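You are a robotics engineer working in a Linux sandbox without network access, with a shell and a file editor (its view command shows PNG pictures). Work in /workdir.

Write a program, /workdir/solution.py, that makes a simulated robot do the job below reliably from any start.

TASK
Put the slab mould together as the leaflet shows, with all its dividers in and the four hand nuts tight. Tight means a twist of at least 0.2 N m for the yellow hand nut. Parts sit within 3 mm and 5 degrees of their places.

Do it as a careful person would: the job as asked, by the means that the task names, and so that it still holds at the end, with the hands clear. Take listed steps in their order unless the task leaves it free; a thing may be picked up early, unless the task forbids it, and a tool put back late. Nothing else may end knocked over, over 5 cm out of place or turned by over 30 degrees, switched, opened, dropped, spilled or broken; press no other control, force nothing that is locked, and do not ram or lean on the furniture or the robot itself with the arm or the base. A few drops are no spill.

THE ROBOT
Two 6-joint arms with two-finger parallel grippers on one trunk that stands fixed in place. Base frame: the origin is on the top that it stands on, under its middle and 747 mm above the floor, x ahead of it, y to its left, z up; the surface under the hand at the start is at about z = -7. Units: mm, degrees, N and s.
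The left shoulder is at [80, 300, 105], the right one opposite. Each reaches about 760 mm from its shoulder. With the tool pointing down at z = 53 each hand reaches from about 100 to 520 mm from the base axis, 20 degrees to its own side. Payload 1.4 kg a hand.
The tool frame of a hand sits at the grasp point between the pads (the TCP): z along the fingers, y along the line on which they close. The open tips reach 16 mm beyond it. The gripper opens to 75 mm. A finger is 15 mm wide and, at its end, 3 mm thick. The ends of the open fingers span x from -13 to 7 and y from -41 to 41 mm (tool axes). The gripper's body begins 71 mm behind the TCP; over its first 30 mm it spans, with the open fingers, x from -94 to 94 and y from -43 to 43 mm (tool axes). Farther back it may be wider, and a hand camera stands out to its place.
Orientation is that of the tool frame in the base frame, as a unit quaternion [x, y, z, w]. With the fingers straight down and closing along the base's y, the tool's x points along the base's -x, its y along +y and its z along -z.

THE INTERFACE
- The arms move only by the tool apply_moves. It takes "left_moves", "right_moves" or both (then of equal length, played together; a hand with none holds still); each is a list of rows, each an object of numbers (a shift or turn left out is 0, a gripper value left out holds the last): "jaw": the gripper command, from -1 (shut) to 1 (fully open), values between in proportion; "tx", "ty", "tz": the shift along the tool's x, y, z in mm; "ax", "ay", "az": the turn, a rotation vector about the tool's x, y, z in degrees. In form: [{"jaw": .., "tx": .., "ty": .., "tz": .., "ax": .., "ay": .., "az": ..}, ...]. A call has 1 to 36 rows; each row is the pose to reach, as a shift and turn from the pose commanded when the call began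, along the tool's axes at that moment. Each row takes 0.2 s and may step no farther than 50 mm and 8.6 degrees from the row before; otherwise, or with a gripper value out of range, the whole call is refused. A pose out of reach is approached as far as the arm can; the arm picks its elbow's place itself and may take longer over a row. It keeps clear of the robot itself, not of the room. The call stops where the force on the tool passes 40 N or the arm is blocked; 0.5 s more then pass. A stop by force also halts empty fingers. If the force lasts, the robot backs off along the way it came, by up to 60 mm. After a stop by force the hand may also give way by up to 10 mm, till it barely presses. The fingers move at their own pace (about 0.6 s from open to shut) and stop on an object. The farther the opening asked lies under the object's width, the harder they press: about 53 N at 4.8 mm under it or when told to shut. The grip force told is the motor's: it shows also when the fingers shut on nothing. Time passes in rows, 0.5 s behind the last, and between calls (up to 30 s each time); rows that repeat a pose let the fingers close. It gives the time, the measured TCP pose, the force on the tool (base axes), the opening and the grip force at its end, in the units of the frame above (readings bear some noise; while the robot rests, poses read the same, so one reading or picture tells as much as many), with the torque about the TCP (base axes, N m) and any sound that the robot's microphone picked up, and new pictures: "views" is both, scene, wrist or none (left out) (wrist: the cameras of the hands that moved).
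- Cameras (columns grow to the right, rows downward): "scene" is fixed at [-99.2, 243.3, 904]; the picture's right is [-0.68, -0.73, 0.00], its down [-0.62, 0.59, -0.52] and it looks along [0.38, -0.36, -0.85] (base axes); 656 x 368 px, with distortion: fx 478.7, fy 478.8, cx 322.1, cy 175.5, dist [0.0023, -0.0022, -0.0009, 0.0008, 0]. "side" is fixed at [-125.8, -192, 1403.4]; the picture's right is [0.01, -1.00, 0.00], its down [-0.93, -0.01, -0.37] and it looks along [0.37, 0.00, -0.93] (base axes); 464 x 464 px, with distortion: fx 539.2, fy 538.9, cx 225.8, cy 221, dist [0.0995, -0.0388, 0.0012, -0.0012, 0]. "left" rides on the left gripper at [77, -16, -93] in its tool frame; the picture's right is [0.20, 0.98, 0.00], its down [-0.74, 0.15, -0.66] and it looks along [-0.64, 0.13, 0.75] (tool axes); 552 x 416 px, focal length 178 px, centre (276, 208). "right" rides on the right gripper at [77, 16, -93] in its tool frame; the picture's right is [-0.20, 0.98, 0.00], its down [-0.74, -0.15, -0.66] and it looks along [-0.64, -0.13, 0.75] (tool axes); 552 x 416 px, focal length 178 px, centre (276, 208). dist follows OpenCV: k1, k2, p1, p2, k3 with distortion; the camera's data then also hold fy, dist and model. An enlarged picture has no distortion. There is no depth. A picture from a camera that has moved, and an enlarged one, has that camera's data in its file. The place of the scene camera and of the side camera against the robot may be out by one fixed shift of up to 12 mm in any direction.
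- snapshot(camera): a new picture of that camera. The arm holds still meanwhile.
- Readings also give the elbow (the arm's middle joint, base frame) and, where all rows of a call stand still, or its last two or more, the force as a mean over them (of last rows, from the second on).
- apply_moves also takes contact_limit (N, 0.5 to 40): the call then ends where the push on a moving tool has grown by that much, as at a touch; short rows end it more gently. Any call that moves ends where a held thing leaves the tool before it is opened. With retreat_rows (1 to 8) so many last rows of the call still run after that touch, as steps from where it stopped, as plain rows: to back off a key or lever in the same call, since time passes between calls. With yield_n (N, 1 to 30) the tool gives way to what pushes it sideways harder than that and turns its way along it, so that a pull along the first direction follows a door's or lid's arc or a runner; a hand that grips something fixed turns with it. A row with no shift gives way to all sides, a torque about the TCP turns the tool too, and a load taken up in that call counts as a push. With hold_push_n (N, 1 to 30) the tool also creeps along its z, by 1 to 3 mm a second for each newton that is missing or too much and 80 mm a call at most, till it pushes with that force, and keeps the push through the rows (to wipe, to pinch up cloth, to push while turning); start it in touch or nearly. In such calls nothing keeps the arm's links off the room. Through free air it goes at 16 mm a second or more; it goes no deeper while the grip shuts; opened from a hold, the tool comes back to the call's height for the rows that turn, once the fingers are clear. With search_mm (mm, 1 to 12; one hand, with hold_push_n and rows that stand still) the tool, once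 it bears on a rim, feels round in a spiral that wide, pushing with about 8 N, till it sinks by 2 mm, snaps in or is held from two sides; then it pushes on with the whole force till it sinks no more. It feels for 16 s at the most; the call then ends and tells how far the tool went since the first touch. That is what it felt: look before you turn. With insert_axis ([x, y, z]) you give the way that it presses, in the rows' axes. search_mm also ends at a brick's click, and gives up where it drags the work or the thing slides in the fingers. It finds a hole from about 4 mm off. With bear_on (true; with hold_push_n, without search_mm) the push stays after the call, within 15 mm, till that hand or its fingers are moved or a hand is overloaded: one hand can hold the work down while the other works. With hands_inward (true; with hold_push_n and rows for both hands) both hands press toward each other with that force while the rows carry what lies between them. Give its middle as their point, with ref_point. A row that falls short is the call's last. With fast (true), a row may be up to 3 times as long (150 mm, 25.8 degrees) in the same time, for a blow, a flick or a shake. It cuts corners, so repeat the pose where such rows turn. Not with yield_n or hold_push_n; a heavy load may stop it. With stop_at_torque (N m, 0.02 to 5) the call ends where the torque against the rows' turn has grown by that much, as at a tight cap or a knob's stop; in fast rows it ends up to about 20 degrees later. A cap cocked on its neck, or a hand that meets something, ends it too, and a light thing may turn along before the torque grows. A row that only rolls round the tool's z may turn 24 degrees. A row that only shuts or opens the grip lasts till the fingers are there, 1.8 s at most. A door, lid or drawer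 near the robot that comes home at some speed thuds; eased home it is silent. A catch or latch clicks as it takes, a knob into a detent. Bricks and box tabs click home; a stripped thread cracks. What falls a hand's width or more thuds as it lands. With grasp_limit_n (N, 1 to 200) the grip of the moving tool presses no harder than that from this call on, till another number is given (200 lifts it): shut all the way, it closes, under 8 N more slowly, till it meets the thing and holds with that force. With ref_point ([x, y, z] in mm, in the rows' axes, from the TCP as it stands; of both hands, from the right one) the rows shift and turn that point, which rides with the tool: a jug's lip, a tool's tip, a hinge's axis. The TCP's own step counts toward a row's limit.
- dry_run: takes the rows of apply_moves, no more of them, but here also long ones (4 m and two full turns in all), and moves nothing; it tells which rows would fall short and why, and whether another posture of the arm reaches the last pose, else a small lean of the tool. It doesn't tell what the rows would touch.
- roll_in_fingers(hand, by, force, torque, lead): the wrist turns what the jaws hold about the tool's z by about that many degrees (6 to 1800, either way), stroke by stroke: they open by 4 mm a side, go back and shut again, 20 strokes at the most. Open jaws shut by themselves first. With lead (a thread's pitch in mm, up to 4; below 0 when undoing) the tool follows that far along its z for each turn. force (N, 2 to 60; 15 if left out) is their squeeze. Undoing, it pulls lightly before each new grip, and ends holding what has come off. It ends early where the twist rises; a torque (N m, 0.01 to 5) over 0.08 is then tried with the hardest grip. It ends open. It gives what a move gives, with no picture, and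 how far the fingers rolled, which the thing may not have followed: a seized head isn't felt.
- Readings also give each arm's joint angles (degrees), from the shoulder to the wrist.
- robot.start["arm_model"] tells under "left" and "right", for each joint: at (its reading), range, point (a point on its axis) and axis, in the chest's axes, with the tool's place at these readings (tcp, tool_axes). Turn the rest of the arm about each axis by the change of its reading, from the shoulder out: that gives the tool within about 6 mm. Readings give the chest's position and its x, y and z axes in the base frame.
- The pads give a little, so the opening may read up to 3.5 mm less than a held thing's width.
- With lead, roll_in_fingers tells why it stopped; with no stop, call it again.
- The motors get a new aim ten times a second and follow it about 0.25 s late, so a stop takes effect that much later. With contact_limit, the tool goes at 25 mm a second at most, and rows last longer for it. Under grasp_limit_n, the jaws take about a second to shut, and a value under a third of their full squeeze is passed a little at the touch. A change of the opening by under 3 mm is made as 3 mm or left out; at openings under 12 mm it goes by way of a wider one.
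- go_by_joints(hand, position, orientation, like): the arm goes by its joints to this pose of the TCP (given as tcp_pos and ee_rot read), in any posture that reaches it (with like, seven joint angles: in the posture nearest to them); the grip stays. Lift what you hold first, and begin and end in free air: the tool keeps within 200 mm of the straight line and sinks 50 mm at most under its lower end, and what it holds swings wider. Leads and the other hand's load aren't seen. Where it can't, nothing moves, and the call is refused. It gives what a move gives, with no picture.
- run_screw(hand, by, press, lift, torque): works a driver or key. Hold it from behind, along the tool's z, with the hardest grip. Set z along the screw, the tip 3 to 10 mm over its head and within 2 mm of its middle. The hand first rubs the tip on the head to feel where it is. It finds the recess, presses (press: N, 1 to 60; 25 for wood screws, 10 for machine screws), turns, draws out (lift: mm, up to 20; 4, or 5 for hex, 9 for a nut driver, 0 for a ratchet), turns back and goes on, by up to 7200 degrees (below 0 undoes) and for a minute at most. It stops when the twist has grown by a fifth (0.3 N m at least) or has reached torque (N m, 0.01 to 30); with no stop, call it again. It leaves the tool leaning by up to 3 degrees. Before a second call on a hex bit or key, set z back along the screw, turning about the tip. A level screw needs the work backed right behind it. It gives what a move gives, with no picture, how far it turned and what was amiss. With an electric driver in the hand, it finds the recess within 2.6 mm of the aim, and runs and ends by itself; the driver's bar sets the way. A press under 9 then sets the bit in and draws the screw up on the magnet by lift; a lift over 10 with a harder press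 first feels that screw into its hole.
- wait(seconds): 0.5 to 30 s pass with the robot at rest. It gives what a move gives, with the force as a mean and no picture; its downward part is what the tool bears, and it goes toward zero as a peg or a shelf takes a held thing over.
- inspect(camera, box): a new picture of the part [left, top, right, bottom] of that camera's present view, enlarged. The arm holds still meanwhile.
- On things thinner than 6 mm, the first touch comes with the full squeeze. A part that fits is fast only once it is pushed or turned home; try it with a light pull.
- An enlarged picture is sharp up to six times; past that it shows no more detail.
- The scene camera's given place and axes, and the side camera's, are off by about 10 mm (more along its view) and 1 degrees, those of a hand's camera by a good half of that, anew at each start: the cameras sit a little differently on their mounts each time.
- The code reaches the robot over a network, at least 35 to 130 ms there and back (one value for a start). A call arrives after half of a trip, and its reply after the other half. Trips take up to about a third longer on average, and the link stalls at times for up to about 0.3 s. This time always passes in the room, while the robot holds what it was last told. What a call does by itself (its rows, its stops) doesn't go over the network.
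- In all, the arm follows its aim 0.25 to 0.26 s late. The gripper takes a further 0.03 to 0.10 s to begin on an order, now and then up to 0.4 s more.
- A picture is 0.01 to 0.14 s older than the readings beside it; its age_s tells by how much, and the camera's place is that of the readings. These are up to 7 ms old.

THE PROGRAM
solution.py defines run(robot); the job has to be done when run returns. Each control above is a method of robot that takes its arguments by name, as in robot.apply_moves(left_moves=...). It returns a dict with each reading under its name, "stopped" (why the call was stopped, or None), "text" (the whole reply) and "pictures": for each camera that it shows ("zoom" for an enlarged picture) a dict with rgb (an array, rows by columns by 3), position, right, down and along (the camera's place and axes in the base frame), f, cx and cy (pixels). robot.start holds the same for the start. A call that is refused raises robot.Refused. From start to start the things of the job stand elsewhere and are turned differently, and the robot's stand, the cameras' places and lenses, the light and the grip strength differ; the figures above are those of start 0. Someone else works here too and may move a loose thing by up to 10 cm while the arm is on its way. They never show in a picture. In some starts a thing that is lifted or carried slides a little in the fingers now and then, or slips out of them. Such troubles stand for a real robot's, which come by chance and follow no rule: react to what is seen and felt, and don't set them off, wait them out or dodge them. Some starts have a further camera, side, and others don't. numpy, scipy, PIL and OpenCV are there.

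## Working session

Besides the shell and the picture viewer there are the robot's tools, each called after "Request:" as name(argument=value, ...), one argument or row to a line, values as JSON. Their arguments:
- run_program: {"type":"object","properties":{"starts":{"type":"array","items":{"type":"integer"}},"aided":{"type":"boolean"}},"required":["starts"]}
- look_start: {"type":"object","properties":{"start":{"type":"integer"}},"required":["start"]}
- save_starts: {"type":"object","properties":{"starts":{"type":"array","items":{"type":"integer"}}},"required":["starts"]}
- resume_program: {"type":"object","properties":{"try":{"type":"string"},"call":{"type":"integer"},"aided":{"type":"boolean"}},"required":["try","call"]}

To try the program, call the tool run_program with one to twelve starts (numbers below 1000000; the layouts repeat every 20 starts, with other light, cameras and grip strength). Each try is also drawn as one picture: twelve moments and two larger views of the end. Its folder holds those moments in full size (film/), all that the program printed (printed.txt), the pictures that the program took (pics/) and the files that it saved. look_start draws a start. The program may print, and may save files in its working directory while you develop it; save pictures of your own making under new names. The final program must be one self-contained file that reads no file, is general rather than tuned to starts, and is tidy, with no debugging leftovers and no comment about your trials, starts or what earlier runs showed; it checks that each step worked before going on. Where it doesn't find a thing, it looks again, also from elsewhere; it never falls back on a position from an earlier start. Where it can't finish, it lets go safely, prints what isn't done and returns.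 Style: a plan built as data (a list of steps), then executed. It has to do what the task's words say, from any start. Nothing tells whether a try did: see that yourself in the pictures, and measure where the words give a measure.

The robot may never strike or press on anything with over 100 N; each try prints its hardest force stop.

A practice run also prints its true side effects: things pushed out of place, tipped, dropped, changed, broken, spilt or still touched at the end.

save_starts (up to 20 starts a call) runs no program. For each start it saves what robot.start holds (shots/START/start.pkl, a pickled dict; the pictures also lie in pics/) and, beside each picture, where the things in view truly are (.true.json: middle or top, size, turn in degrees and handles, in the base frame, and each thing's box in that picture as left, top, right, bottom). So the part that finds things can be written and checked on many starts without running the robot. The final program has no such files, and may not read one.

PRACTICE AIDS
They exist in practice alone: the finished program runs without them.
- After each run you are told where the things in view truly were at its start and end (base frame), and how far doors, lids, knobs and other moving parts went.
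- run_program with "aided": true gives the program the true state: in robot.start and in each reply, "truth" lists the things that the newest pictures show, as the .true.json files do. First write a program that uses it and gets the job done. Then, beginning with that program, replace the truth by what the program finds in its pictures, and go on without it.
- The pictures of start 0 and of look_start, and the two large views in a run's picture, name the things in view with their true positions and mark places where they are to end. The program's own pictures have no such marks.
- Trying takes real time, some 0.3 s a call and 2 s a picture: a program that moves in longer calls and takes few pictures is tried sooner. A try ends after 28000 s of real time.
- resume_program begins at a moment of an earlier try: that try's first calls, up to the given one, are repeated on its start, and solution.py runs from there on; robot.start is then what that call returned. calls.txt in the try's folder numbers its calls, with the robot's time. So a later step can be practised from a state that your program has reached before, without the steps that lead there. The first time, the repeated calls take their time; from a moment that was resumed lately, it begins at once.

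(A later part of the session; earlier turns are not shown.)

```bash
cd /workdir && cat src/j_nuts.py src/k_run.py; cat dev/rec.py dev/m2.py dev/m5.py dev/m6.py
```

```text
# ---------------------------------------------------------------- the hand nuts

HAND_NUT = KINDS["hand nut"]
RUNNING_GRIP, SNUG_TWIST, FINAL_TWIST = 15, 0.15, 0.38


def arc(first, last, step):
    return np.linspace(first, last, int(abs(last - first) / step) + 2)[1:]


def find_stud(hold, seat):
    """Lowers the held nut where its stud is seen, and then round that spot, till it sinks onto the stud."""
    arm, mouth = hold.arm, STUD_TOP - seat[2, 3]
    hold.sight()
    for radius, count in ((0, 1), (0, 1), (1.8, 6), (3.4, 12)):
        arm.settle(hold.tool_for(hold.plate @ seat, mouth + 4), 0.8, 2)
        hold.sight()
        note("lined up", hold.ends(seat).ravel())
        for angle in np.arange(count) * 360 / count:
            spot = hold.plate @ seat @ shift(*radius * rot((0, 0, angle))[:, 0])
            if radius:
                arm.settle(hold.tool_for(spot, mouth + 4), 0.8, 1)
            feel_in(hold, spot, mouth + 2, THREAD_START - 3, 0.5)
            note("at mouth", (hold.ends(seat) - (0, 0, mouth)).ravel(), arm.read("wrist_force"))
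            if hold.ends(seat)[0, 2] > mouth - 1:
                continue
            hold.sight()
            note("seen at mouth", (hold.ends(seat) - (0, 0, mouth)).ravel())
            x, y, z = hold.ends(seat)[0]
            if np.hypot(x, y) < 5 and z < THREAD_START + 1.3:
                hold.plate = hold.plate @ seat @ shift(0.5 * x, 0.5 * y) @ inv(seat)
                return z
    raise Trouble("the hand nut does not go onto its stud")


def start_nut(bench, kind):
    """Puts one more nut on its stud and gives it a first turn."""
    hold, hop = fetch(bench, kind)
    arm, seat = hop.arm, inv(bench.plate) @ hop.goal
    z = find_stud(hold, seat)
    places = hold.plate @ seat @ hinge(2, arc(0, -230, 7))
    reach = leeway(arm.joints_for(np.array([hold.tool_for(places, rise) for rise in (0, 26)]))).min(0)
    places = places[:max(1, np.argmin(np.r_[reach > 1, False]))]
    bench.hold = None  # from its first turn on, the nut belongs to the mould and must not be lifted again
    arm.send(forward(arm.side, arm.joints_for(hold.tool_for(places, z - 3.5)) + arm.trim))
    turned = turn(z=yaw_of(inv(hold.plate @ seat) @ hold.pose()))
    note("! turned", len(places) * 7, z, (inv(places[-1]) @ hold.pose())[:3, 3], arm.twist_on(places[-1]))
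    release(hold)
    confirm_seated(bench, hop, hold.part, seat @ turned @ shift(z=THREAD_START))


class Spanner:
    """A hand that turns a nut on its stud, stroke by stroke. Turns are counted about the seat's z axis."""

    def __init__(self, bench, index):
        self.bench, self.seat = bench, HAND_NUT.seats[index]
        self.place = bench.plate @ self.seat
        self.nut = inv(self.seat) @ bench.seated.pop((HAND_NUT.name, index)).pose
        self.arm, self.grasp, self.first, self.last = self.best_stroke()
        bench.tried.append(self.tool_at(self.first))

    def best_stroke(self):
        yaws = np.arange(0, 360, 5)
        places = np.array([self.place @ hinge(2, yaws, (0, 0, z)) for z in (0, 30)])
        options = []
        for arm, (grasp, cost) in itertools.product(self.bench.arms, grasps_of(HAND_NUT._replace(period=360))):
            q = arm.joints_for(places @ grasp)
            free = np.fmin(leeway(q), reach_left(q) / 4).min(0)
            for span in (180, 120, 60):
                least = ndimage.minimum_filter1d(free, span // 5 + 5, mode="wrap")
                middle = yaws[least.argmax()]
                if least.max() > 1:
                    first, last = middle + span / 2, middle - span / 2
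                    dislike = dislike_of(self.place @ turn(z=first) @ grasp, self.bench.tried)
                    options.append((cost + dislike + 6 / least.max() + 900 / span, arm, grasp, first, last))
        relief = self.bench.relief()
        for _, arm, grasp, first, last in sorted(options, key=lambda option: option[0]):
            if all(relief.admits(arm, self.place @ turn(z=yaw) @ grasp, open_for(HAND_NUT))
                   for yaw in arc(first + 20, last, 10)):
                return arm, grasp, first, last
        raise Trouble("no hand can turn a nut on this stud")

    def tool_at(self, yaw, rise=0.0):
        return self.place @ hinge(2, yaw, (0, 0, self.nut[2, 3] / 2 + rise)) @ self.grasp

    def turned(self):
        middle = (self.first + self.last) / 2
        return middle + wrap(yaw_of(inv(self.place) @ self.arm.tool() @ inv(self.grasp)) - middle)

    def look(self):
        plate, fit = sight(self.bench, self.arm, NUT, lambda mould: mould @ self.seat @ self.nut,
                           spread(0.4, 0.4, 2.5, 1, 1, 12))
        if fit.support < 0.5:
            raise Trouble("the hand nut is not on its stud")
        self.place = plate @ self.seat
        off = inv(self.place) @ fit.pose
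        self.nut = shift(z=max(off[2, 3], 0)) @ turn(z=yaw_of(off))
        note("nut", fit.support, off[:3, 3], off[:2, 2] * 57)

    def turn_to(self, yaw, step, rise=0.0, rest=0, **options):
        yaws = np.r_[arc(self.turned(), yaw, step), [yaw] * rest]
        stop = self.arm.send(forward(self.arm.side, self.arm.joints_for(self.tool_at(yaws, rise))), **options)
        if stop and "torque" not in stop:
            raise Trouble(stop)
        return stop

    def take(self, force):
        """Swings the open hand back and shuts it between the nut's lobes."""
        self.turn_to(self.first + 10 - (self.first + 10 - yaw_of(self.nut)) % 60, 18, fast=True)
        if not 21 < self.arm.grip(0, force) < 29:
            raise Slipped("the hand nut is not between the fingers")

    def let_go(self):
        self.nut = shift(z=self.nut[2, 3]) @ turn(z=self.turned())
        self.arm.relax()
        self.arm.grip(open_for(HAND_NUT))

    def run_down(self):
        """One light stroke. Tells whether the nut began to bear."""
        self.take(RUNNING_GRIP)
        push = 2.5 * (self.nut[2, 3] > THREAD_START - 1.5)
        snug = self.turn_to(self.last, 7, -push, stop_at_torque=SNUG_TWIST)
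        note("stroke", self.turned() - self.first, self.arm.twist_on(self.place), self.arm.opening())
        self.let_go()
        return bool(snug)

    def draw_up(self):
        """One slow stroke with the full grip, which ends once the nut is tight. Gives the last twist."""
        self.take(200)
        twists = [0.0]
        for yaw in arc(self.turned(), self.last, 4):
            self.arm.follow(self.arm.joints_for(self.tool_at([yaw] * 3)))
            twists.append(self.arm.twist_on(self.place))
            if min(twists[-2:]) > FINAL_TWIST or twists[-1] > 1.25 * FINAL_TWIST:
                break
        note("! draw", np.array(twists[1:]), self.turned() - yaw)
        self.let_go()
        return twists[-1]

    def close_in(self):
        self.look()
        yaw = self.turned()
        self.arm.slide(self.tool_at(yaw, 27), self.tool_at(yaw))

    def tighten(self):
        arm = self.arm
        arm.jaw = open_for(HAND_NUT)
        self.bench.travel(arm, arm.joints_for(self.tool_at(self.first, 27)))
        self.close_in()
        snug, slips = self.nut[2, 3] < 1.5, 0
        for stroke in range(1, 4500 // int(self.first - self.last)):
            try:
                if snug:
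                    twist_now = self.draw_up()
                    if twist_now > FINAL_TWIST:
                        break
                    snug = twist_now > SNUG_TWIST
                else:
                    snug = self.run_down()
            except Slipped:
                note("! slipped")
                slips += 1
                if slips > 2:
                    raise
                arm.slide(shift(z=27) @ arm.relax())
                arm.grip(open_for(HAND_NUT))
                self.close_in()
            if snug or stroke % 4 == 0:
                self.look()
        else:
            raise Trouble("the hand nut does not get tight")
        arm.slide(self.tool_at(self.turned(), 27))
        self.look()
        note("! tight", self.nut[2, 3], stroke)
        if self.nut[2, 3] > SEATED_WITHIN:
            raise Trouble("the hand nut is stuck above the clamp bar")


def tighten_nut(bench, index):
    spanner = Spanner(bench, index)
    note("hop tighten nut", spanner.arm.name, untwist(spanner.grasp @ turn(y=180)), spanner.first - spanner.last)
    try:
        spanner.tighten()
    finally:
        bench.seated[HAND_NUT.name, index] = Body(NUT, spanner.seat @ spanner.nut)


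# ---------------------------------------------------------------- the plan

Step = namedtuple("Step", "words action arguments")
TRIES = 5


def put_in(bench, kind, count):
    """Sees to it that so many parts of this kind are in."""
    if len(kind.seats) - len(bench.free_seats(kind)) < count:
        (start_nut if kind is HAND_NUT else fit_part)(bench, kind)


def hands_clear(bench):
    for arm in bench.arms:
        bench.park(arm)


PLAN = [
    Step("find the base plate and learn the arms' errors", Bench.learn, ()),
    Step("find the parts", Bench.survey, ()),
    *(Step(f"put in {kind.name} {n + 1}", put_in, (kind, n + 1))
      for kind in KINDS.values() for n in range(len(kind.seats))),
    *(Step(f"tighten hand nut {n + 1}", tighten_nut, (n,)) for n in (0, 3, 1, 2)),
    *(Step(f"check that hand nut {n + 1} is still tight", tighten_nut, (n,)) for n in (2, 3, 0, 1)),
    Step("take the hands away", hands_clear, ()),
]


def put_back(hold):
    """Returns a held part to where it was taken from; failing that, lowers it onto what lies beneath."""
    try:
        lift(hold)
        carry(hold, hold.part.pose)
        set_down(hold, hold.part.pose)
    except Trouble:
        if hold.gripped():
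            drop = np.arange(5, hold.pose()[2, 3] + 10, 5)
            hold.arm.send([shift(z=-z) @ hold.arm.aim for z in drop], contact_limit=6)
    release(hold)


def let_go(bench):
    """Leaves both hands empty and out of the way."""
    if bench.hold and bench.hold.gripped():
        with contextlib.suppress(Trouble):
            put_back(bench.hold)
    bench.hold = None
    for arm in bench.arms:
        with contextlib.suppress(Trouble):
            arm.back_off(CRUISE + 30)
        with contextlib.suppress(Trouble):
            bench.park(arm)


def carry_out(bench, step):
    """Does a step; after a trouble it lets go, looks the table over again and tries anew."""
    bench.tried = []
    for attempt in range(TRIES):
        try:
            if attempt and bench.ground is not None:
                bench.survey(aside=7.0 * attempt - 17)
            step.action(bench, *step.arguments)
            dump(bench, step.words)
            return True
        except Trouble as trouble:
            print(f"{step.words}: {trouble}")
            note("! TROUBLE", bench.link.readings["time"], trouble)
            let_go(bench)
    return False


def run(robot):
    bench = Bench(robot)
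    for done, step in enumerate(PLAN):
        if not carry_out(bench, step):
            print("Not done: " + "; ".join(left.words for left in PLAN[done:]) + ".")
            return
    print("The slab mould is together and its four hand nuts are tight.")

# ======== DEV ONLY ========
import pickle as _pk, time as _time, traceback as _tb
np.set_printoptions(suppress=True,precision=2,linewidth=170)
class Rec:
    def __init__(s,robot):
        s.robot=robot;s.start=robot.start;s.Refused=robot.Refused;s.log=[];s.t0=_time.time()
        s.first=s.strip(robot.start)
    def strip(s,r):
        o=dict(r)
        if r.get('pictures'):o['pictures']={c:{k:v for k,v in p.items() if k!='rgb'} for c,p in r['pictures'].items()}
        return o
    def __getattr__(s,name):
        def f(**k):
            try:r=getattr(s.robot,name)(**k)
            except s.robot.Refused as e:
                s.log.append((name,k,{'refused':str(e)}));print('#',len(s.log),'REFUSED',e);raise
            s.log.append((name,k,s.strip(r)))
            if name not in('snapshot','inspect'):
                ex=[l for l in r['text'].split('\n') if not l.startswith(('left_','right_','chest','time','truth','head')) and 'joints allow' not in l]
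                if ex:note('#',r.get('time'),ex)
            return r
        return f
    def save(s):
        _pk.dump((s.first,s.log),open('log.pkl','wb'));_pk.dump(FITS,open('fits.pkl','wb'));print('real s',round(_time.time()-s.t0),'cpu',round(_time.process_time()),'calls',len(s.log))
def run(robot):
    global REC
    REC=Rec(robot)
    try: dev_main(REC)
    except Exception: print(_tb.format_exc()[-330:]);LOGF.write('0 trace '+_tb.format_exc().replace('\n',' | ')+'\n');LOGF.flush()
    finally: REC.save()
_View_init=View.__init__
def _vi(s,p):_View_init(s,p);s.call=len(REC.log)-1
View.__init__=_vi
def _shape(sh):
    for k in ('PLATE','STUD_SET','LONG_WALL','SHORT_WALL','LONG_DIVIDER','SHORT_DIVIDER','CLAMP_BAR','NUT'):
        if globals()[k] is sh:return k
    return sh.boxes
def note(*a):
    o=[];imgs=B=None
    for x in a:
        if isinstance(x,Fit):o.append(f'sup {x.support:.2f} n {x.count}'+(f' sd {np.sqrt(np.diag(x.cov))}' if not a[0].startswith('mould') else ''));FITS.append((len(REC.log),a[0],x.pose,imgs,B))
        elif isinstance(x,list) and x and isinstance(x[0],View):imgs=[(v.call,v.pose,[(_shape(s.shape),s.pose) for s in v.screens]) for v in x]
        elif isinstance(x,list) and x and isinstance(x[0],Body):B=[(_shape(s.shape),s.pose) for s in x]
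        else:o.append(str(np.round(x,2)) if isinstance(x,(float,np.ndarray)) else str(x))
    LOGF.write(' '.join([str(len(REC.log)),*o]).replace('\n','')+'\n');LOGF.flush()
LOGF=open('notes.txt','w')
FITS=[]
def dump(b,tag):
    if b.ground is None:return
    d=dict(camera_shifts=b.camera_shifts,fixed=b.link.fixed_cameras,plate=b.plate,seated={k:v.pose for k,v in b.seated.items()},loose=[(p.kind.name,p.pose) for p in b.loose],rack_slots=b.rack_slots,ground=b.ground.astype(np.float16),bare=b.bare,
      arms=[{k:v for k,v in a.__dict__.items() if k!='link'} for a in b.arms])
    import gzip;_pk.dump(d,gzip.open(f'state_{len(REC.log)}.gz','wb'));_pk.dump(FITS,open('fits.pkl','wb'));note('=== STATE',tag,b.link.readings['time'])
def restore(robot,path):
    import gzip;d=_pk.load(gzip.open(path));b=Bench.__new__(Bench);b.link=Link.__new__(Link);b.link.robot=robot;b.link.readings=dict(robot.start);b.link.fixed_cameras=d.get('fixed',['scene']);b.arms=[]
    b.link.act('wait',seconds=.5)
    for x in d['arms']:a=Arm.__new__(Arm);a.__dict__.update(x);a.link=b.link;a.cast=x['cast'] if 'cast' in x else np.median(x['greys'],0);b.arms.append(a)
    b.plate=d['plate'];b.seated={k:Body(KINDS[k[0]].shape,v) for k,v in d['seated'].items()};b.loose=[Part(KINDS[n],p) for n,p in d['loose']]
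    b.rack_slots=d['rack_slots'];b.ground=d['ground'].astype(np.float32);b.bare=d['bare'];b.tried=[];b.camera_shifts=d.get('camera_shifts',{});b.hold=None;b.last_gripped=None;return b
def dev_main(robot):
    if 'STATE' not in globals():return real_run(robot)
    b=restore(robot,STATE)
    for step in PLAN[2+len(b.seated):]:
        if not carry_out(b,step):break
def dev_main(robot):
    b=restore(robot,STATE);b.last_gripped=LAST
    for a in b.arms:a.aim=forward(a.side,PARKED);a.trim=np.zeros(6);a.jaw=14.
    if 'BENCH' in globals():
        _,_,l,b.ground,b.bare=_pk.load(open(BENCH,'rb'));b.loose=[Part(KINDS[k],p) for k,p in l]
    else:b.survey()
    for step in PLAN[2+len(b.seated):][:STEPS]:
        if not carry_out(b,step):break
RNG=None
def drop_on_way(hold,goal,share=None):
    """Carries the part a random share of its way and opens the fingers there."""
    arm=hold.arm;real=arm.follow
    def cut_short(postures,**k):
        n=max(2,int(len(postures)*(share or RNG.uniform(.12,.92))));real(postures[:n]);arm.jaw=arm.opening()+12
        try:real(postures[n:n+2])
        except Trouble:pass
        note('! dropped',hold.part.kind.name,hold.pose()[:3,3]);raise Slipped('dropped on purpose')
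    arm.follow=cut_short
    try:real_carry(hold,goal)
    finally:del arm.follow
real_carry=carry
def seed(robot):
    global RNG
    RNG=np.random.default_rng(int(abs(sum(robot.start['left_tcp_pos'])*10+robot.start['right_tcp_pos'][0]*1000)))
def dev_main(robot):
    global carry
    seed(robot);b=Bench(robot);drops=[2+RNG.integers(4),6+RNG.integers(2),8+RNG.integers(4),12+RNG.integers(2),14+RNG.integers(4)];armed=[]
    def carry(hold,goal):
        if armed:armed.pop();return drop_on_way(hold,goal)
        real_carry(hold,goal)
    for i,step in enumerate(PLAN[:18]):
        armed[:]=[1]*(i in drops)
        if not carry_out(b,step):print('GAVE UP',step.words);return
```

```bash
cd /workdir && cat dev/ed.py; awk '$1>=575 && $1<=1200' runs/032_start113/notes.txt | grep -v "mould" | cut -c1-200 | head -150
```

```text
def sub(f,a,b):
    f='/workdir/src/'+f;s=open(f).read();assert s.count(a)==1,(f,s.count(a),a);open(f,'w').write(s.replace(a,b))
def cut(f,a,b,new):
    f='/workdir/src/'+f;s=open(f).read();i=s.index(a);j=s.index(b,i) if b else len(s);open(f,'w').write(s[:i]+new+s[j:])
583 sight sup 0.82 n 253 sd [0.12 0.2  0.17 0.25 0.14 0.06] [-0.39 -0.39 -0.3   0.16 -0.11  0.  ]
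583 left [-0.39 -0.39 -0.15 -0.39 -0.4  -0.45]
583 === STATE put in short wall 2 683.0
583 hop long divider left [  0.     0.    37.92  10.99  -0.   179.66] 0 [225.5  -99.27  20.  ]
588 part sup 0.86 n 185 sd [0.38 0.28 0.54 0.38 0.38 0.07] [-0.45  0.79 -1.89  0.26 -0.02 -0.15]
593 gripped 3.2 [-0.31 -0.    0.58 -0.    0.03 -0.  ]
604 sight sup 0.66 n 142 sd [0.59 0.15 0.79 0.13 0.86 0.16] [-2.66 -0.74 -3.57  0.16  0.19 -0.26]
604 held 0.66 [-2.97 -0.74 -3.    0.16  0.22 -0.26]
615 sight sup 0.67 n 143 sd [0.6  0.15 0.77 0.13 0.84 0.16] [ 0.18 -0.86 -0.93  0.19 -0.62 -0.17]
615 held 0.67 [-2.79 -0.86 -3.93  0.19 -0.4  -0.17]
615 lined up [ 0.14  0.42 47.23  0.16 -0.07 44.61]
625 sight sup 0.67 n 144 sd [0.58 0.14 0.66 0.12 0.81 0.15] [ 0.02 -0.65  0.1   0.2   0.14 -0.2 ]
625 held 0.67 [-2.78 -0.65 -3.83  0.2  -0.26 -0.2 ]
625 at mouth [ 0.01 -0.28 -7.63  0.01  0.26 -7.  ] [-0.5 -0.6  0.2]
626 down [-0.59 -0.17 28.42 -0.58  0.97 30.98] [-1.7  4.   2. ]
627 down [-0.03 -0.74 27.04  0.01 -0.1  30.98] [-1.7  4.   1.8]
636 sight sup 0.66 n 144 sd [0.61 0.15 0.76 0.13 0.88 0.16] [ 0.23 -0.81  0.14  0.24 -0.43 -0.3 ]
636 held 0.66 [-2.55 -0.81 -3.69  0.24 -0.7  -0.3 ]
636 end [ 0.18 -1.3  28.39  0.2  -0.18 30.92]
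637 down [-0.23 -1.1  27.01 -0.19  0.48 31.1 ] [-2.3  4.9  2.2]
646 sight sup 0.67 n 148 sd [0.56 0.14 0.68 0.13 0.75 0.14] [-0.21 -0.91  0.04  0.24  0.45 -0.27]
646 held 0.67 [-2.76 -0.91 -3.66  0.24 -0.24 -0.26]
646 end [-0.1  -1.47 26.53 -0.04 -0.36 31.82]
657 sight sup 0.67 n 144 sd [0.59 0.15 0.75 0.13 0.86 0.16] [-0.18 -0.82 -0.06  0.2   0.2  -0.23]
657 held 0.67 [-2.94 -0.82 -3.72  0.2  -0.04 -0.23]
657 lined up [-0.8  -0.05 44.16 -0.79  1.25 45.2 ]
667 sight sup 0.66 n 142 sd [0.59 0.15 0.73 0.13 0.83 0.15] [ 0.09 -0.84 -0.23  0.2  -0.18 -0.19]
667 held 0.66 [-2.86 -0.84 -3.95  0.2  -0.22 -0.19]
667 at mouth [ 0.01 -0.7  -7.84  0.01 -0.61 -8.54] [ 0.5 -1.8 -0.3]
668 down [-0.5  -0.43 27.38 -0.47 -0.22 30.69] [-1.7  4.8  1.4]
669 down [-0.47 -0.71 26.77 -0.43 -0.39 31.1 ] [ 1.6 -1.7  4.9]
679 sight sup 0.65 n 142 sd [0.59 0.15 0.71 0.13 0.84 0.15] [ 0.22 -0.81 -0.3   0.15 -0.29 -0.28]
679 held 0.65 [-2.63 -0.81 -4.25  0.16 -0.5  -0.28]
679 end [ 0.1  -0.88 27.21  0.12 -0.5  30.47]
680 down [ 0.05 -0.81 26.93  0.08 -0.72 30.52] [0.8 0.9 3.4]
689 sight sup 0.65 n 140 sd [0.6  0.15 0.79 0.13 0.86 0.16] [-0.09 -0.91  0.56  0.21  0.22 -0.2 ]
689 held 0.65 [-2.73 -0.91 -3.69  0.21 -0.28 -0.2 ]
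689 end [ 0.03 -0.89 27.07  0.07 -0.73 31.39]
699 sight sup 0.64 n 138 sd [0.58 0.15 0.77 0.13 0.83 0.15] [-0.16 -0.78  0.08  0.18  0.2  -0.22]
699 held 0.64 [-2.89 -0.78 -3.61  0.18 -0.09 -0.22]
699 lined up [-0.69 -0.53 44.65 -0.69  0.66 45.37]
710 sight sup 0.66 n 141 sd [0.61 0.16 0.87 0.13 0.91 0.16] [-0.09 -1.13  0.6   0.15  0.43 -0.18]
710 held 0.66 [-2.97 -1.13 -3.02  0.15  0.34 -0.18]
710 at mouth [ 0.04 -0.43 -9.05  0.06 -0.76 -6.31] [-0.8  1.5  0.1]
711 down [-0.21 -0.3  28.72 -0.18 -0.64 32.35] [-0.7  3.9  1.3]
712 down [ 0.46 -1.37 28.28  0.5  -2.05 32.43] [-0.7  3.6  2.8]
722 sight sup 0.63 n 137 sd [0.62 0.15 0.76 0.13 0.9  0.16] [-0.42 -0.16 -1.06  0.24 -0.84 -0.23]
722 held 0.63 [-3.4  -0.16 -4.07  0.24 -0.5  -0.23]
722 end [-0.41  0.29 29.43 -0.41 -0.03 30.31]
723 down [-0.55  0.21 26.85 -0.52 -0.32 30.32] [-1.7  3.8  2.6]
732 sight sup 0.65 n 141 sd [0.61 0.15 0.76 0.13 0.89 0.16] [ 0.64 -0.9   0.08  0.16  0.19 -0.2 ]
732 held 0.65 [-2.75 -0.9  -3.99  0.16 -0.31 -0.2 ]
732 end [ 0.06 -0.79 26.63  0.1  -0.9  30.83]
743 sight sup 0.65 n 140 sd [0.61 0.16 0.81 0.13 0.91 0.16] [-0.23 -0.82  0.23  0.18  0.35 -0.2 ]
743 held 0.65 [-2.99 -0.82 -3.75  0.19  0.04 -0.2 ]
743 lined up [ 0.14  0.25 43.84  0.14 -0.29 44.01]
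753 sight sup 0.67 n 145 sd [0.58 0.14 0.68 0.13 0.83 0.15] [-0.01 -0.82  0.04  0.2   0.04 -0.19]
753 held 0.67 [-3.   -0.82 -3.72  0.2   0.08 -0.19]
753 at mouth [-0.4  -0.06 -8.26 -0.4  -0.7  -7.53] [ 0.2 -1.6 -0.6]
754 down [-0.69 -0.4  27.59 -0.66 -0.94 31.29] [0.3 0.3 3. ]
755 down [-0.68 -0.13 26.51 -0.64  0.11 30.55] [-2.4  6.   1.2]
765 sight sup 0.64 n 140 sd [0.57 0.16 0.89 0.13 0.84 0.15] [-0.15 -1.17  1.36  0.22  0.81 -0.24]
765 held 0.64 [-3.14 -1.17 -2.36  0.22  0.89 -0.24]
765 end [-0.24 -1.35 26.88 -0.1  -1.58 34.61]
766 down [-0.25 -0.09 29.91 -0.2  -0.54 34.54] [ 1.2 -0.2  4.7]
776 sight sup 0.66 n 143 sd [0.54 0.15 0.81 0.13 0.75 0.14] [ 0.18 -1.14 -0.32  0.13 -0.11 -0.22]
776 held 0.66 [-2.97 -1.14 -2.68  0.13  0.78 -0.22]
776 end [ 0.17 -0.71 29.64  0.21 -1.65 33.83]
787 sight sup 0.68 n 146 sd [0.58 0.14 0.68 0.13 0.84 0.15] [-0.2  -0.84 -1.19  0.2  -0.4  -0.2 ]
787 held 0.68 [-3.19 -0.84 -3.87  0.2   0.37 -0.2 ]
787 lined up [-0.82  0.48 45.95 -0.82  0.39 44.34]
798 sight sup 0.63 n 132 sd [0.59 0.15 0.76 0.13 0.85 0.16] [ 0.45 -0.9   1.97  0.05  0.28 -0.2 ]
798 held 0.63 [-2.73 -0.9  -1.91  0.05  0.65 -0.2 ]
798 at mouth [ 0.3   0.28 -5.89  0.3   0.6  -4.82] [-0.2 -0.4  0.7]
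799 down [ 0.41 -0.71 30.84  0.43 -0.25 33.45] [-2.2  4.   2.7]
800 down [ 0.48 -0.17 29.79  0.5   0.3  33.1 ] [-1.9  5.8  1.5]
809 sight sup 0.67 n 144 sd [0.59 0.15 0.77 0.13 0.85 0.15] [-0.36 -0.79 -1.69  0.26 -0.5  -0.23]
809 held 0.67 [-3.11 -0.79 -3.59  0.26  0.15 -0.24]
809 end [ 0.08 -0.25 29.72  0.09  0.38 31.56]
810 down [-0.07 -0.57 28.34 -0.04  0.86 31.58] [0.7 0.8 4.9]
819 sight sup 0.66 n 143 sd [0.59 0.15 0.79 0.13 0.86 0.16] [ 0.06 -0.78 -0.15  0.23  0.11 -0.15]
819 held 0.66 [-3.04 -0.78 -3.74  0.23  0.26 -0.15]
819 end [ 0.04 -0.23 27.65  0.08  0.2  31.67]
830 sight sup 0.66 n 141 sd [0.59 0.15 0.72 0.13 0.86 0.16] [-0.02 -0.81  0.1   0.17 -0.01 -0.19]
830 held 0.66 [-3.07 -0.81 -3.64  0.17  0.24 -0.19]
830 lined up [-0.08 -0.06 44.07 -0.07  0.84 42.59]
840 sight sup 0.67 n 144 sd [0.59 0.15 0.72 0.13 0.87 0.16] [-0.05 -0.84 -0.39  0.21 -0.04 -0.19]
840 held 0.67 [-3.12 -0.84 -4.04  0.21  0.2  -0.19]
840 at mouth [ 0.16 -0.31 -7.32  0.16 -0.71 -7.05] [ 0.   0.9 -0.2]
841 down [ 0.12 -0.9  27.62  0.14 -1.24 30.69] [ 0.3 -1.3  3.2]
842 down [-0.31 -0.37 26.01 -0.27 -0.65 30.29] [-0.9  3.5  2.9]
851 sight sup 0.65 n 141 sd [0.59 0.15 0.76 0.13 0.88 0.16] [ 0.11 -0.84  0.19  0.22 -0.13 -0.18]
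851 held 0.65 [-3.01 -0.84 -3.85  0.22  0.07 -0.18]
851 end [ 0.02 -0.58 27.    0.06 -1.42 31.16]
852 down [-0.17 -0.04 26.87 -0.14 -0.91 30.87] [-1.9  2.6  2.1]
861 sight sup 0.67 n 145 sd [0.59 0.15 0.69 0.13 0.83 0.15] [ 0.08 -0.97 -0.02  0.29 -0.03 -0.17]
861 held 0.67 [-2.93 -0.97 -3.87  0.29  0.04 -0.17]
861 end [ 0.09 -0.69 26.87  0.13 -1.56 31.05]
872 sight sup 0.67 n 144 sd [0.58 0.15 0.74 0.13 0.84 0.15] [-0.25 -0.85 -0.08  0.2   0.28 -0.19]
872 held 0.67 [-3.18 -0.85 -3.95  0.2   0.32 -0.19]
872 lined up [-0.48  0.44 44.59 -0.48  0.38 44.92]
882 sight sup 0.68 n 146 sd [0.59 0.15 0.69 0.12 0.87 0.16] [-0.   -0.84 -0.01  0.23  0.07 -0.2 ]
882 held 0.68 [-3.18 -0.84 -3.96  0.23  0.39 -0.2 ]
882 at mouth [-0.29  0.07 -8.31 -0.29 -0.18 -7.95] [ 0.2 -0.4 -0.6]
883 down [-0.6   0.13 27.73 -0.58 -0.02 31.05] [0.1 0.1 2.1]
884 down [-1.04  0.88 26.98 -1.    0.86 31.16] [ 0.1 -1.4  4.9]
894 sight sup 0.62 n 134 sd [0.54 0.15 0.78 0.14 0.76 0.14] [ 0.59 -1.4   2.71  0.02  0.55 -0.35]
894 held 0.62 [-2.58 -1.4  -1.25  0.02  0.95 -0.35]
894 end [ 0.56 -1.21 28.92  0.65 -1.04 35.25]
895 down [ 0.59 -0.44 30.79  0.62 -0.77 34.51] [-2.4  6.   0. ]
905 sight sup 0.67 n 147 sd [0.58 0.15 0.72 0.12 0.85 0.15] [-0.76 -0.55 -2.28  0.24 -0.53 -0.21]
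905 held 0.67 [-3.38 -0.55 -3.52  0.24  0.42 -0.22]
905 end [-0.06  0.46 30.02 -0.05 -0.58 31.77]
905 ! TROUBLE 913.9 the long divider does not go into its seat
910 set down [-2.44  0.12  7.25 -0.12  1.39 -0.08]
1004 ! in seat long divider 0 0.09 130 [-0.42  2.83 27.66 -2.1   4.94 -0.18]
1004 ! in seat long divider 1 0.09 114 [-0.37  0.01 42.6  -0.87  0.37  0.18]
1004 ! twice long divider 0.81 0.8 [ 0.03  0.02  0.    0.    0.   -0.08]
1004 ! twice long divider 0.79 0.8 [ 0.09 -0.25  0.    0.    0.   -0.04]
1004 hop long divider left [  0.     0.    39.02  34.35  -0.   176.69] 1 [ 279.71 -101.94   20.  ]
1008 part sup 0.82 n 173 sd [0.53 0.28 0.44 0.39 0.37 0.07] [ 0.22  0.71 -0.79  0.02  0.14 -0.27]
1013 gripped 3.1 [-0.59 -0.   -0.13 -0.    0.02  0.  ]
1024 sight sup 0.58 n 201 sd [0.33 0.11 0.17 0.11 0.13 0.09] [-6.01 -0.27  1.23 -0.74 -0.08 -0.1 ]
1024 held 0.58 [-6.6  -0.27  1.1  -0.74 -0.06 -0.1 ]
1035 sight sup 0.56 n 178 sd [0.47 0.09 0.26 0.13 0.24 0.12] [ 3.94 -0.36 -1.59 -0.28  0.91 -0.28]
1035 held 0.56 [-2.66 -0.36 -0.48 -0.28  0.85 -0.28]
1035 lined up [ 3.55  0.05 40.87  3.58  1.32 44.13]
1046 sight sup 0.58 n 175 sd [0.53 0.09 0.33 0.14 0.3  0.12] [-0.17 -1.57  2.29 -0.72 -0.12 -0.08]
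1046 held 0.58 [-2.8  -1.57  1.81 -0.73  0.73 -0.08]
1046 at mouth [ 0.51  0.03 -5.22  0.52 -1.96 -5.27] [ 0.3  0.9 -0.6]
1047 down [ 1.65 -0.42 23.84  1.66 -1.95 23.69] [ 1.8 -2.7 -0.9]
1048 down [ 0.73  0.41 13.46  0.74 -0.09 13.39] [-1.5  1.7 -0.3]
1049 down [-0.03  0.85  1.84 -0.02 -0.4   2.4 ] [-2.   0.9 -0.5]
1050 down [-0.82 -0.79 -0.65 -0.8  -2.39  1.52] [-2.1  3.2  1.2]
1051 down [-1.14 -0.8  -0.55 -1.13 -1.65  1.62] [ 1.  -0.1  1.5]
1060 sight sup 0.62 n 209 sd [0.44 0.12 0.22 0.13 0.17 0.09] [-2.35 -0.31 -0.03 -0.77 -1.47  0.13]
1060 held 0.62 [-5.15 -0.31  1.8  -0.77 -0.74  0.14]
1060 end [-3.57  1.17  2.52 -3.53 -1.02 -0.78]
1069 sight sup 0.51 n 136 sd [0.29 0.26 0.23 0.37 0.14 0.09] [ 0.22 -0.06 -0.56 -0.09  0.1   0.26]
1069 left [ 0.22  0.43 -0.77  0.23 -0.56 -0.36]
1070 down [-2.48  0.55  1.76 -2.46 -1.02  4.51] [-1.  -0.3  0.8]
1079 sight sup 0.62 n 205 sd [0.53 0.12 0.24 0.13 0.2  0.1 ] [ 0.52 -0.2  -0.05 -0.68 -0.32  0.17]
1079 held 0.62 [-4.62 -0.2   1.76 -0.68 -1.06  0.17]
1079 end [-2.17  0.77  2.55 -2.16 -0.63  3.88]
1091 sight sup 0.56 n 173 sd [0.46 0.09 0.26 0.13 0.24 0.11] [ 1.8  -0.03 -2.34 -0.26  1.76 -0.31]
1091 held 0.56 [-2.78 -0.03 -0.54 -0.26  0.71 -0.31]
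1091 lined up [ 1.9  -0.12 39.33  2.    1.61 45.79]
1101 sight sup 0.52 n 175 sd [0.32 0.09 0.19 0.11 0.15 0.08] [ 0.41 -0.3   1.5  -0.77 -1.   -0.11]
1101 held 0.52 [-2.35 -0.3   0.95 -0.77 -0.3  -0.11]
1101 at mouth [ 1.15 -1.16  0.26  1.17 -3.34 -1.46] [0.  1.  0.9]
```

```bash
cd /workdir && ls runs/032_start123 runs/032_start113; grep -n "TROUBLE\|fallen\|twice\|hop\|STATE" runs/032_start123/notes.txt | head -30 | cut -c1-220
```

```text
runs/032_start113:
calls.txt
film
film.png
fits.pkl
log.pkl
notes.txt
pics
printed.txt
solution.py
state_1192.gz
state_1259.gz
state_1327.gz
state_1395.gz
state_1461.gz
state_1530.gz
state_1596.gz
state_1663.gz
state_1719.gz
state_1775.gz
state_1842.gz
state_1897.gz
state_191.gz
state_2013.gz
state_2135.gz
state_2254.gz
state_2551.gz
state_2580.gz
state_2608.gz
state_261.gz
state_2637.gz
state_2698.gz
state_2699.gz
state_446.gz
state_514.gz
state_583.gz

runs/032_start123:
calls.txt
film
film.png
fits.pkl
log.pkl
notes.txt
pics
printed.txt
solution.py
state_1010.gz
state_1077.gz
state_1143.gz
state_1212.gz
state_1278.gz
state_1343.gz
state_1399.gz
state_1453.gz
state_1509.gz
state_1565.gz
state_1682.gz
state_1803.gz
state_191.gz
state_1924.gz
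state_2047.gz
state_2075.gz
state_2102.gz
state_2131.gz
state_2160.gz
state_2161.gz
state_360.gz
state_667.gz
state_734.gz
state_803.gz
state_872.gz
state_941.gz
2:191 === STATE find the parts 240.4
3:191 hop long wall right [  0.     0.    43.02   0.   -22.     0.  ] 0 [354.87  57.52  12.  ]
7:202 ! TROUBLE 275.6 the right hand lost what it held
11:290 ! twice long wall 0.96 0.96 [-0.19 -0.17  0.    0.    0.   -0.01]
12:290 ! twice long wall 0.93 0.94 [-0.09 -0.04  0.    0.    0.    0.04]
13:290 hop long wall right [-44.     0.    42.65   0.   -15.     0.  ] 0 [356.2   57.12  12.  ]
55:360 === STATE put in long wall 1 464.2
56:360 hop long wall right [  0.     0.    42.65   0.   -15.     0.  ] None [239.65  99.75  20.  ]
60:369 ! TROUBLE 480.6 the right hand lost what it held
63:457 ! twice long wall 0.93 0.93 [-0.06 -0.03  0.    0.    0.    0.03]
64:457 hop long wall right [ 0.  0. 41.  0. -0.  0.] None [ 140. -410.    0.]
68:473 hop long wall right [  0.     0.    41.92  10.99  -0.   179.66] 1 [182.47  60.22  12.  ]
72:483 ! TROUBLE 649.9 the right hand lost what it held
75:577 ! fallen long wall 0.95 [ 113.94 -401.49    9.75] [-0.01 -1.    0.01]
76:577 hop long wall pass right [ 0.   0.  17.5  0.  -0.   0. ] [-44.     0.    43.11   0.   -30.     0.  ] [ 24.07  -3.82 121.33 -10.15  44.99  60.01] [ 52.62 -11.16 101.73  37.64 108.67  29.5 ] 1
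122:667 === STATE put in long wall 2 892.1
123:667 hop short wall right [ 0.    0.   41.92  0.   -7.    0.  ] 1 [268.04 -56.64  12.  ]
164:734 === STATE put in short wall 1 959.5
165:734 hop short wall right [  0.     0.    42.89  57.11  -0.   170.7 ] 0 [270.6  174.86  12.  ]
205:803 === STATE put in short wall 2 1027.7
206:803 hop long divider left [ 0.    0.   37.92  0.   -7.    0.  ] 0 [241.44  59.57  20.  ]
246:872 === STATE put in long divider 1 1099.2
247:872 hop long divider left [ 0.    0.   37.92  0.   -7.    0.  ] 1 [296.45  58.64  20.  ]
287:941 === STATE put in long divider 2 1164.7
288:941 hop short divider left [-2.    0.   38.92  0.   -7.    0.  ] 0 [270.3   81.19  20.  ]
329:1010 === STATE put in short divider 1 1231.2
330:1010 hop short divider left [ -2.     0.    39.65   0.   -15.     0.  ] 2 [270.84 125.47  20.  ]
371:1077 === STATE put in short divider 2 1294.1
372:1077 hop short divider left [ -2.     0.    39.65   0.   -15.     0.  ] 1 [269.38  37.63  20.  ]
412:1143 === STATE put in short divider 3 1356.6
```

```bash
cd /workdir && cat dev/sh.py | head -30; sed -n 620,640p runs/032_start113/calls.txt | cut -c1-200; ls runs/032_start113/pics | sed -n 1,5p; ls runs/032_start113/pics | wc -l; awk '$1>=1101 && $1<=1260' runs/032_start113/notes.txt | grep -v "mould\|sight sup" | cut -c1-200; awk '$1>=2254 && $1<=2700' runs/032_start113/notes.txt | grep -v "mould\|sight sup" | cut -c1-200
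```

```text
exec(open('/workdir/dev/u.py').read())
# sh.py RUN name:call[:viewidx,..] ...
R=Replay(sys.argv[1]);F=pickle.load(open(R.dir+'/fits.pkl','rb'));ims=[]
def body(s,p):return Body(globals()[s] if isinstance(s,str) else Shape(None,s),p)
def fit_at(name,n):
    f=[f for f in F if f[0]==n and f[1].startswith(name)][-1];V=[]
    for call,P,sc in f[3]:
        v=View(list(R.get(call)['pictures'].values())[0]);v.pose=P;v.screens=[body(*s) for s in sc];V.append(v)
    return V,[body(*b) for b in f[4]],f[2]
if len(sys.argv)>2:
  for a in sys.argv[2:]:
    name,n,*sel=a.split(':');V,B,X=fit_at(name,int(n))
    ims+=[draw(v,B,X,txt=a) for j,v in enumerate(V) if not sel or str(j) in sel[0]]
  mont(ims,3 if len(ims)>4 or len(ims)==3 else 2)
620 728.0 s snapshot
621 728.1 s inspect
622 728.2 s snapshot
623 728.4 s inspect
624 728.5 s snapshot
625 728.6 s inspect
626 732.1 s apply_moves
627 734.1 s apply_moves
628 735.2 s wait
629 735.3 s snapshot
630 735.4 s inspect
631 735.6 s snapshot
632 735.7 s inspect
633 735.8 s snapshot
634 735.9 s inspect
635 736.1 s snapshot
636 736.2 s inspect
637 737.9 s apply_moves
638 739.0 s wait
639 739.1 s snapshot
640 739.2 s inspect
000_left.json
000_left.png
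000_right.json
000_right.png
000_scene.json
2876
1101 held 0.52 [-2.35 -0.3   0.95 -0.77 -0.3  -0.11]
1101 at mouth [ 1.15 -1.16  0.26  1.17 -3.34 -1.46] [0.  1.  0.9]
1112 held 0.56 [-2.28 -0.46 -0.25 -0.33  0.53 -0.24]
1112 lined up [-0.61  0.74 41.85 -0.58  1.11 45.32]
1122 held 0.52 [-2.58 -0.21  1.13 -0.66  0.   -0.16]
1122 at mouth [-1.11  1.26 -3.37 -1.1   1.05 -4.55] [-0.9  1.3 -0.6]
1133 held 0.54 [-2.75 -0.45 -0.37 -0.26  0.81 -0.31]
1133 lined up [-0.47  0.54 43.44 -0.45  1.42 46.13]
1143 held 0.54 [-2.59 -0.26  1.2  -0.72  0.08 -0.14]
1143 at mouth [ 0.25  0.27 -3.22  0.27  0.17 -6.11] [ 0.1 -0.2 -0.6]
1154 held 0.53 [-2.64 -0.45 -0.34 -0.29  0.74 -0.28]
1154 lined up [ 0.64 -1.67 43.78  0.66 -1.14 46.42]
1164 held 0.56 [-2.73 -0.23  1.12 -0.69  0.13 -0.18]
1164 at mouth [-0.81  0.29 -3.82 -0.8   0.26 -5.55] [ 0.6 -0.5 -0.9]
1165 down [ 0.75 -0.01 23.67  0.75  0.54 23.5 ] [-1.1  1.9 -1.2]
1166 down [-0.71 -0.05 12.9  -0.71  0.1  13.46] [ 3.3 -4.   0.5]
1167 down [-0.17 -0.06  1.95 -0.17  0.17  2.41] [-1.3  0.6 -1.3]
1168 down [-0.67  0.22 -0.37 -0.67  0.11  0.72] [-0.4 -0.4  1.6]
1169 down [-0.84  0.58 -0.13 -0.84  0.47  1.28] [ 2.2 -4.7  1.7]
1179 held 0.62 [-5.06 -0.5   1.17 -0.54 -0.75 -0.02]
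1179 end [-2.64 -0.16  1.44 -2.63 -0.76 -0.85]
1192 left [-0.38  0.14  0.04 -0.38  0.04 -0.44]
1192 === STATE put in long divider 1 1202.1
1192 hop long divider left [  0.     0.    37.92  10.99  -0.   179.66] 0 [226.92 -99.51  20.  ]
1196 part sup 0.65 n 155 sd [0.38 0.28 0.54 0.38 0.38 0.08] [-0.96 -0.36 -1.53 -0.01 -0.06  0.1 ]
1201 gripped 3.2 [-0.25 -0.    0.58 -0.    0.03 -0.  ]
1212 held 0.65 [-1.64 -0.07  2.04 -0.35  0.41 -0.28]
1223 held 0.67 [-1.53 -0.06  2.35 -0.46  0.39 -0.3 ]
1223 lined up [ 0.11 -0.22 44.86  0.11  0.98 44.94]
1233 held 0.64 [-1.57 -0.18  2.2  -0.53  0.25 -0.26]
1233 at mouth [ 0.22 -0.15 -8.41  0.22 -0.85 -9.16] [-0.1  0.6  0. ]
1234 down [ 1.31  0.35 17.08  1.31  0.07 15.97] [ 0.8 -0.1 -0.3]
1235 down [ 0.76 -0.07  2.55  0.76 -0.37  2.49] [-1.7  3.5 -1.8]
1236 down [ 0.28  0.55  0.    0.28 -0.41  0.85] [-1.1  2.9 -0.1]
1237 down [ 0.46  0.25  0.17  0.47 -0.38  0.52] [0.  1.8 0.2]
1246 held 0.58 [-0.45  0.09  3.23 -0.38 -0.66 -0.14]
1246 end [ 1.57  0.61  3.    1.59 -0.4   0.05]
1259 left [ 0.12  0.26  0.02  0.12 -0.3  -0.43]
1259 === STATE put in long divider 2 1262.5
1259 hop short divider left [  2.    -0.    39.65  23.49  -0.   178.46] 2 [256.84 -35.    20.  ]
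2254 nut 0.97 [-0.33 -0.07  0.69] [-0.5   0.13]
2254 ! tight 0.69 12
2254 === STATE tighten hand nut 2 2450.3
2254 hop tighten nut right [-1.2  0.  17.5  0.  -0.   0. ] 60.0
2265 nut 0.98 [0.3  0.12 5.6 ] [0.06 0.46]
2269 stroke -59.28 0.04 24.6
2274 stroke -59.17 0.02 25.1
2279 stroke -59.08 0.09 24.8
2284 stroke -58.88 0.05 24.9
2295 nut 0.96 [0.28 0.14 4.82] [0.18 0.88]
2298 stroke -59.02 0.04 25.1
2303 stroke -59.12 0.09 24.8
2308 stroke -58.82 0.1 24.9
2313 stroke -59.12 0.09 25.1
2324 nut 0.97 [0.24 0.15 4.11] [0.32 0.91]
2327 stroke -59.0 -0.01 24.8
2332 stroke -58.9 0.05 24.9
2337 stroke -59.1 0.06 24.9
2342 stroke -59.3 0.06 24.9
2353 nut 0.98 [0.27 0.14 3.46] [0.18 0.84]
2356 stroke -59.3 0.06 24.9
2361 stroke -59.2 0.01 25.1
2366 stroke -59.0 0.06 24.9
2371 stroke -59.16 0.07 24.9
2382 nut 0.98 [0.27 0.15 2.81] [0.21 0.93]
2385 stroke -59.07 0.08 25.1
2390 stroke -58.87 0.06 24.9
2395 stroke -59.07 0.05 24.9
2400 stroke -59.01 0.05 25.1
2411 nut 0.97 [0.22 0.14 2.1 ] [0.21 0.93]
2414 stroke -58.88 0.01 24.8
2419 stroke -59.0 0.06 24.9
2424 stroke -59.11 0.06 25.1
2429 stroke -59.21 0.04 24.9
2440 nut 0.96 [0.2  0.11 1.44] [0.31 0.96]
2443 stroke -59.13 0.1 24.9
2448 stroke -59.33 0.02 25.1
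2453 stroke -59.23 0.08 24.9
2458 stroke -59.03 0.07 25.1
2469 nut 0.99 [0.27 0.14 0.77] [0.22 0.89]
2472 stroke -59.14 0.05 25.1
2477 stroke -58.97 0.07 24.9
2482 stroke -59.01 0.09 24.9
2487 stroke -59.01 0.09 25.1
2498 nut 0.98 [ 0.16  0.09 -0.  ] [0.41 1.01]
2501 stroke -59.29 0.09 24.8
2506 stroke -59.18 0.06 25.1
2511 stroke -59.38 0.09 25.1
2516 # 2788.4 ['stopped in row 9 (right hand): the torque grew by the amount asked; the commanded pose is now the measured one']
2516 stroke -55.06 -0.08 25.2
2527 nut 1.0 [ 0.33  0.15 -0.38] [0.18 0.88]
2539 ! draw [0.07 0.09 0.19 0.2  0.17 0.33 0.34 0.25 0.4  0.38] 4.16
2551 nut 0.99 [ 0.3   0.2  -0.22] [0.39 0.75]
2551 ! tight 0.0 37
2551 === STATE tighten hand nut 3 2811.3
2551 hop tighten nut right [  2.04  -0.    18.42  10.99  -0.   179.66] 60.0
2561 nut 0.96 [ 0.22 -0.03 -0.4 ] [-0.15  0.38]
2568 ! draw [0.21 0.34 0.44 0.48] 4.5
2580 nut 1.0 [ 0.3   0.09 -0.26] [0.31 0.81]
2580 ! tight 0.0 1
2580 === STATE check that hand nut 3 is still tight 2830.7
2580 hop tighten nut right [-2.04  0.   18.42  0.   -7.    0.  ] 180.0
2590 nut 0.92 [-0.01  0.29  0.39] [-0.25  0.05]
2596 ! draw [0.2  0.39 0.41] 4.17
2608 nut 0.9 [ 0.1  -0.28  0.41] [-0.22  0.68]
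2608 ! tight 0.41 1
2608 === STATE check that hand nut 4 is still tight 2852.2
2608 hop tighten nut left [-1.2  0.  17.5  0.  -0.   0. ] 180.0
2619 nut 0.96 [-0.08  0.26  0.09] [-0.46  0.83]
2625 ! draw [0.27 0.46 0.48] 4.92
2637 nut 0.96 [-0.3   0.24  0.07] [-0.13  0.81]
2637 ! tight 0.07 1
2637 === STATE check that hand nut 1 is still tight 2877.0
2637 hop tighten nut left [-2.04  0.   18.42  0.   -7.    0.  ] 180.0
2647 nut 0.96 [-0.14 -0.38 -0.16] [-0.19  0.29]
2658 # 2897.9 ['stopped in row 2 (left hand): the held thing left the tool; the commanded pose is now the measured one']
2658 ! slipped
2670 nut 1.0 [-0.22 -0.22  0.6 ] [-0.12 -0.02]
2680 nut 0.97 [-0.24 -0.34  0.24] [-0.17 -0.18]
2685 ! draw [0.28 0.43 0.4 ] 3.21
2698 nut 0.92 [-0.42 -0.03  0.83] [-0.47  0.02]
2698 ! tight 0.83 2
2698 === STATE check that hand nut 2 is still tight 2918.4
2699 === STATE take the hands away 2925.1
```

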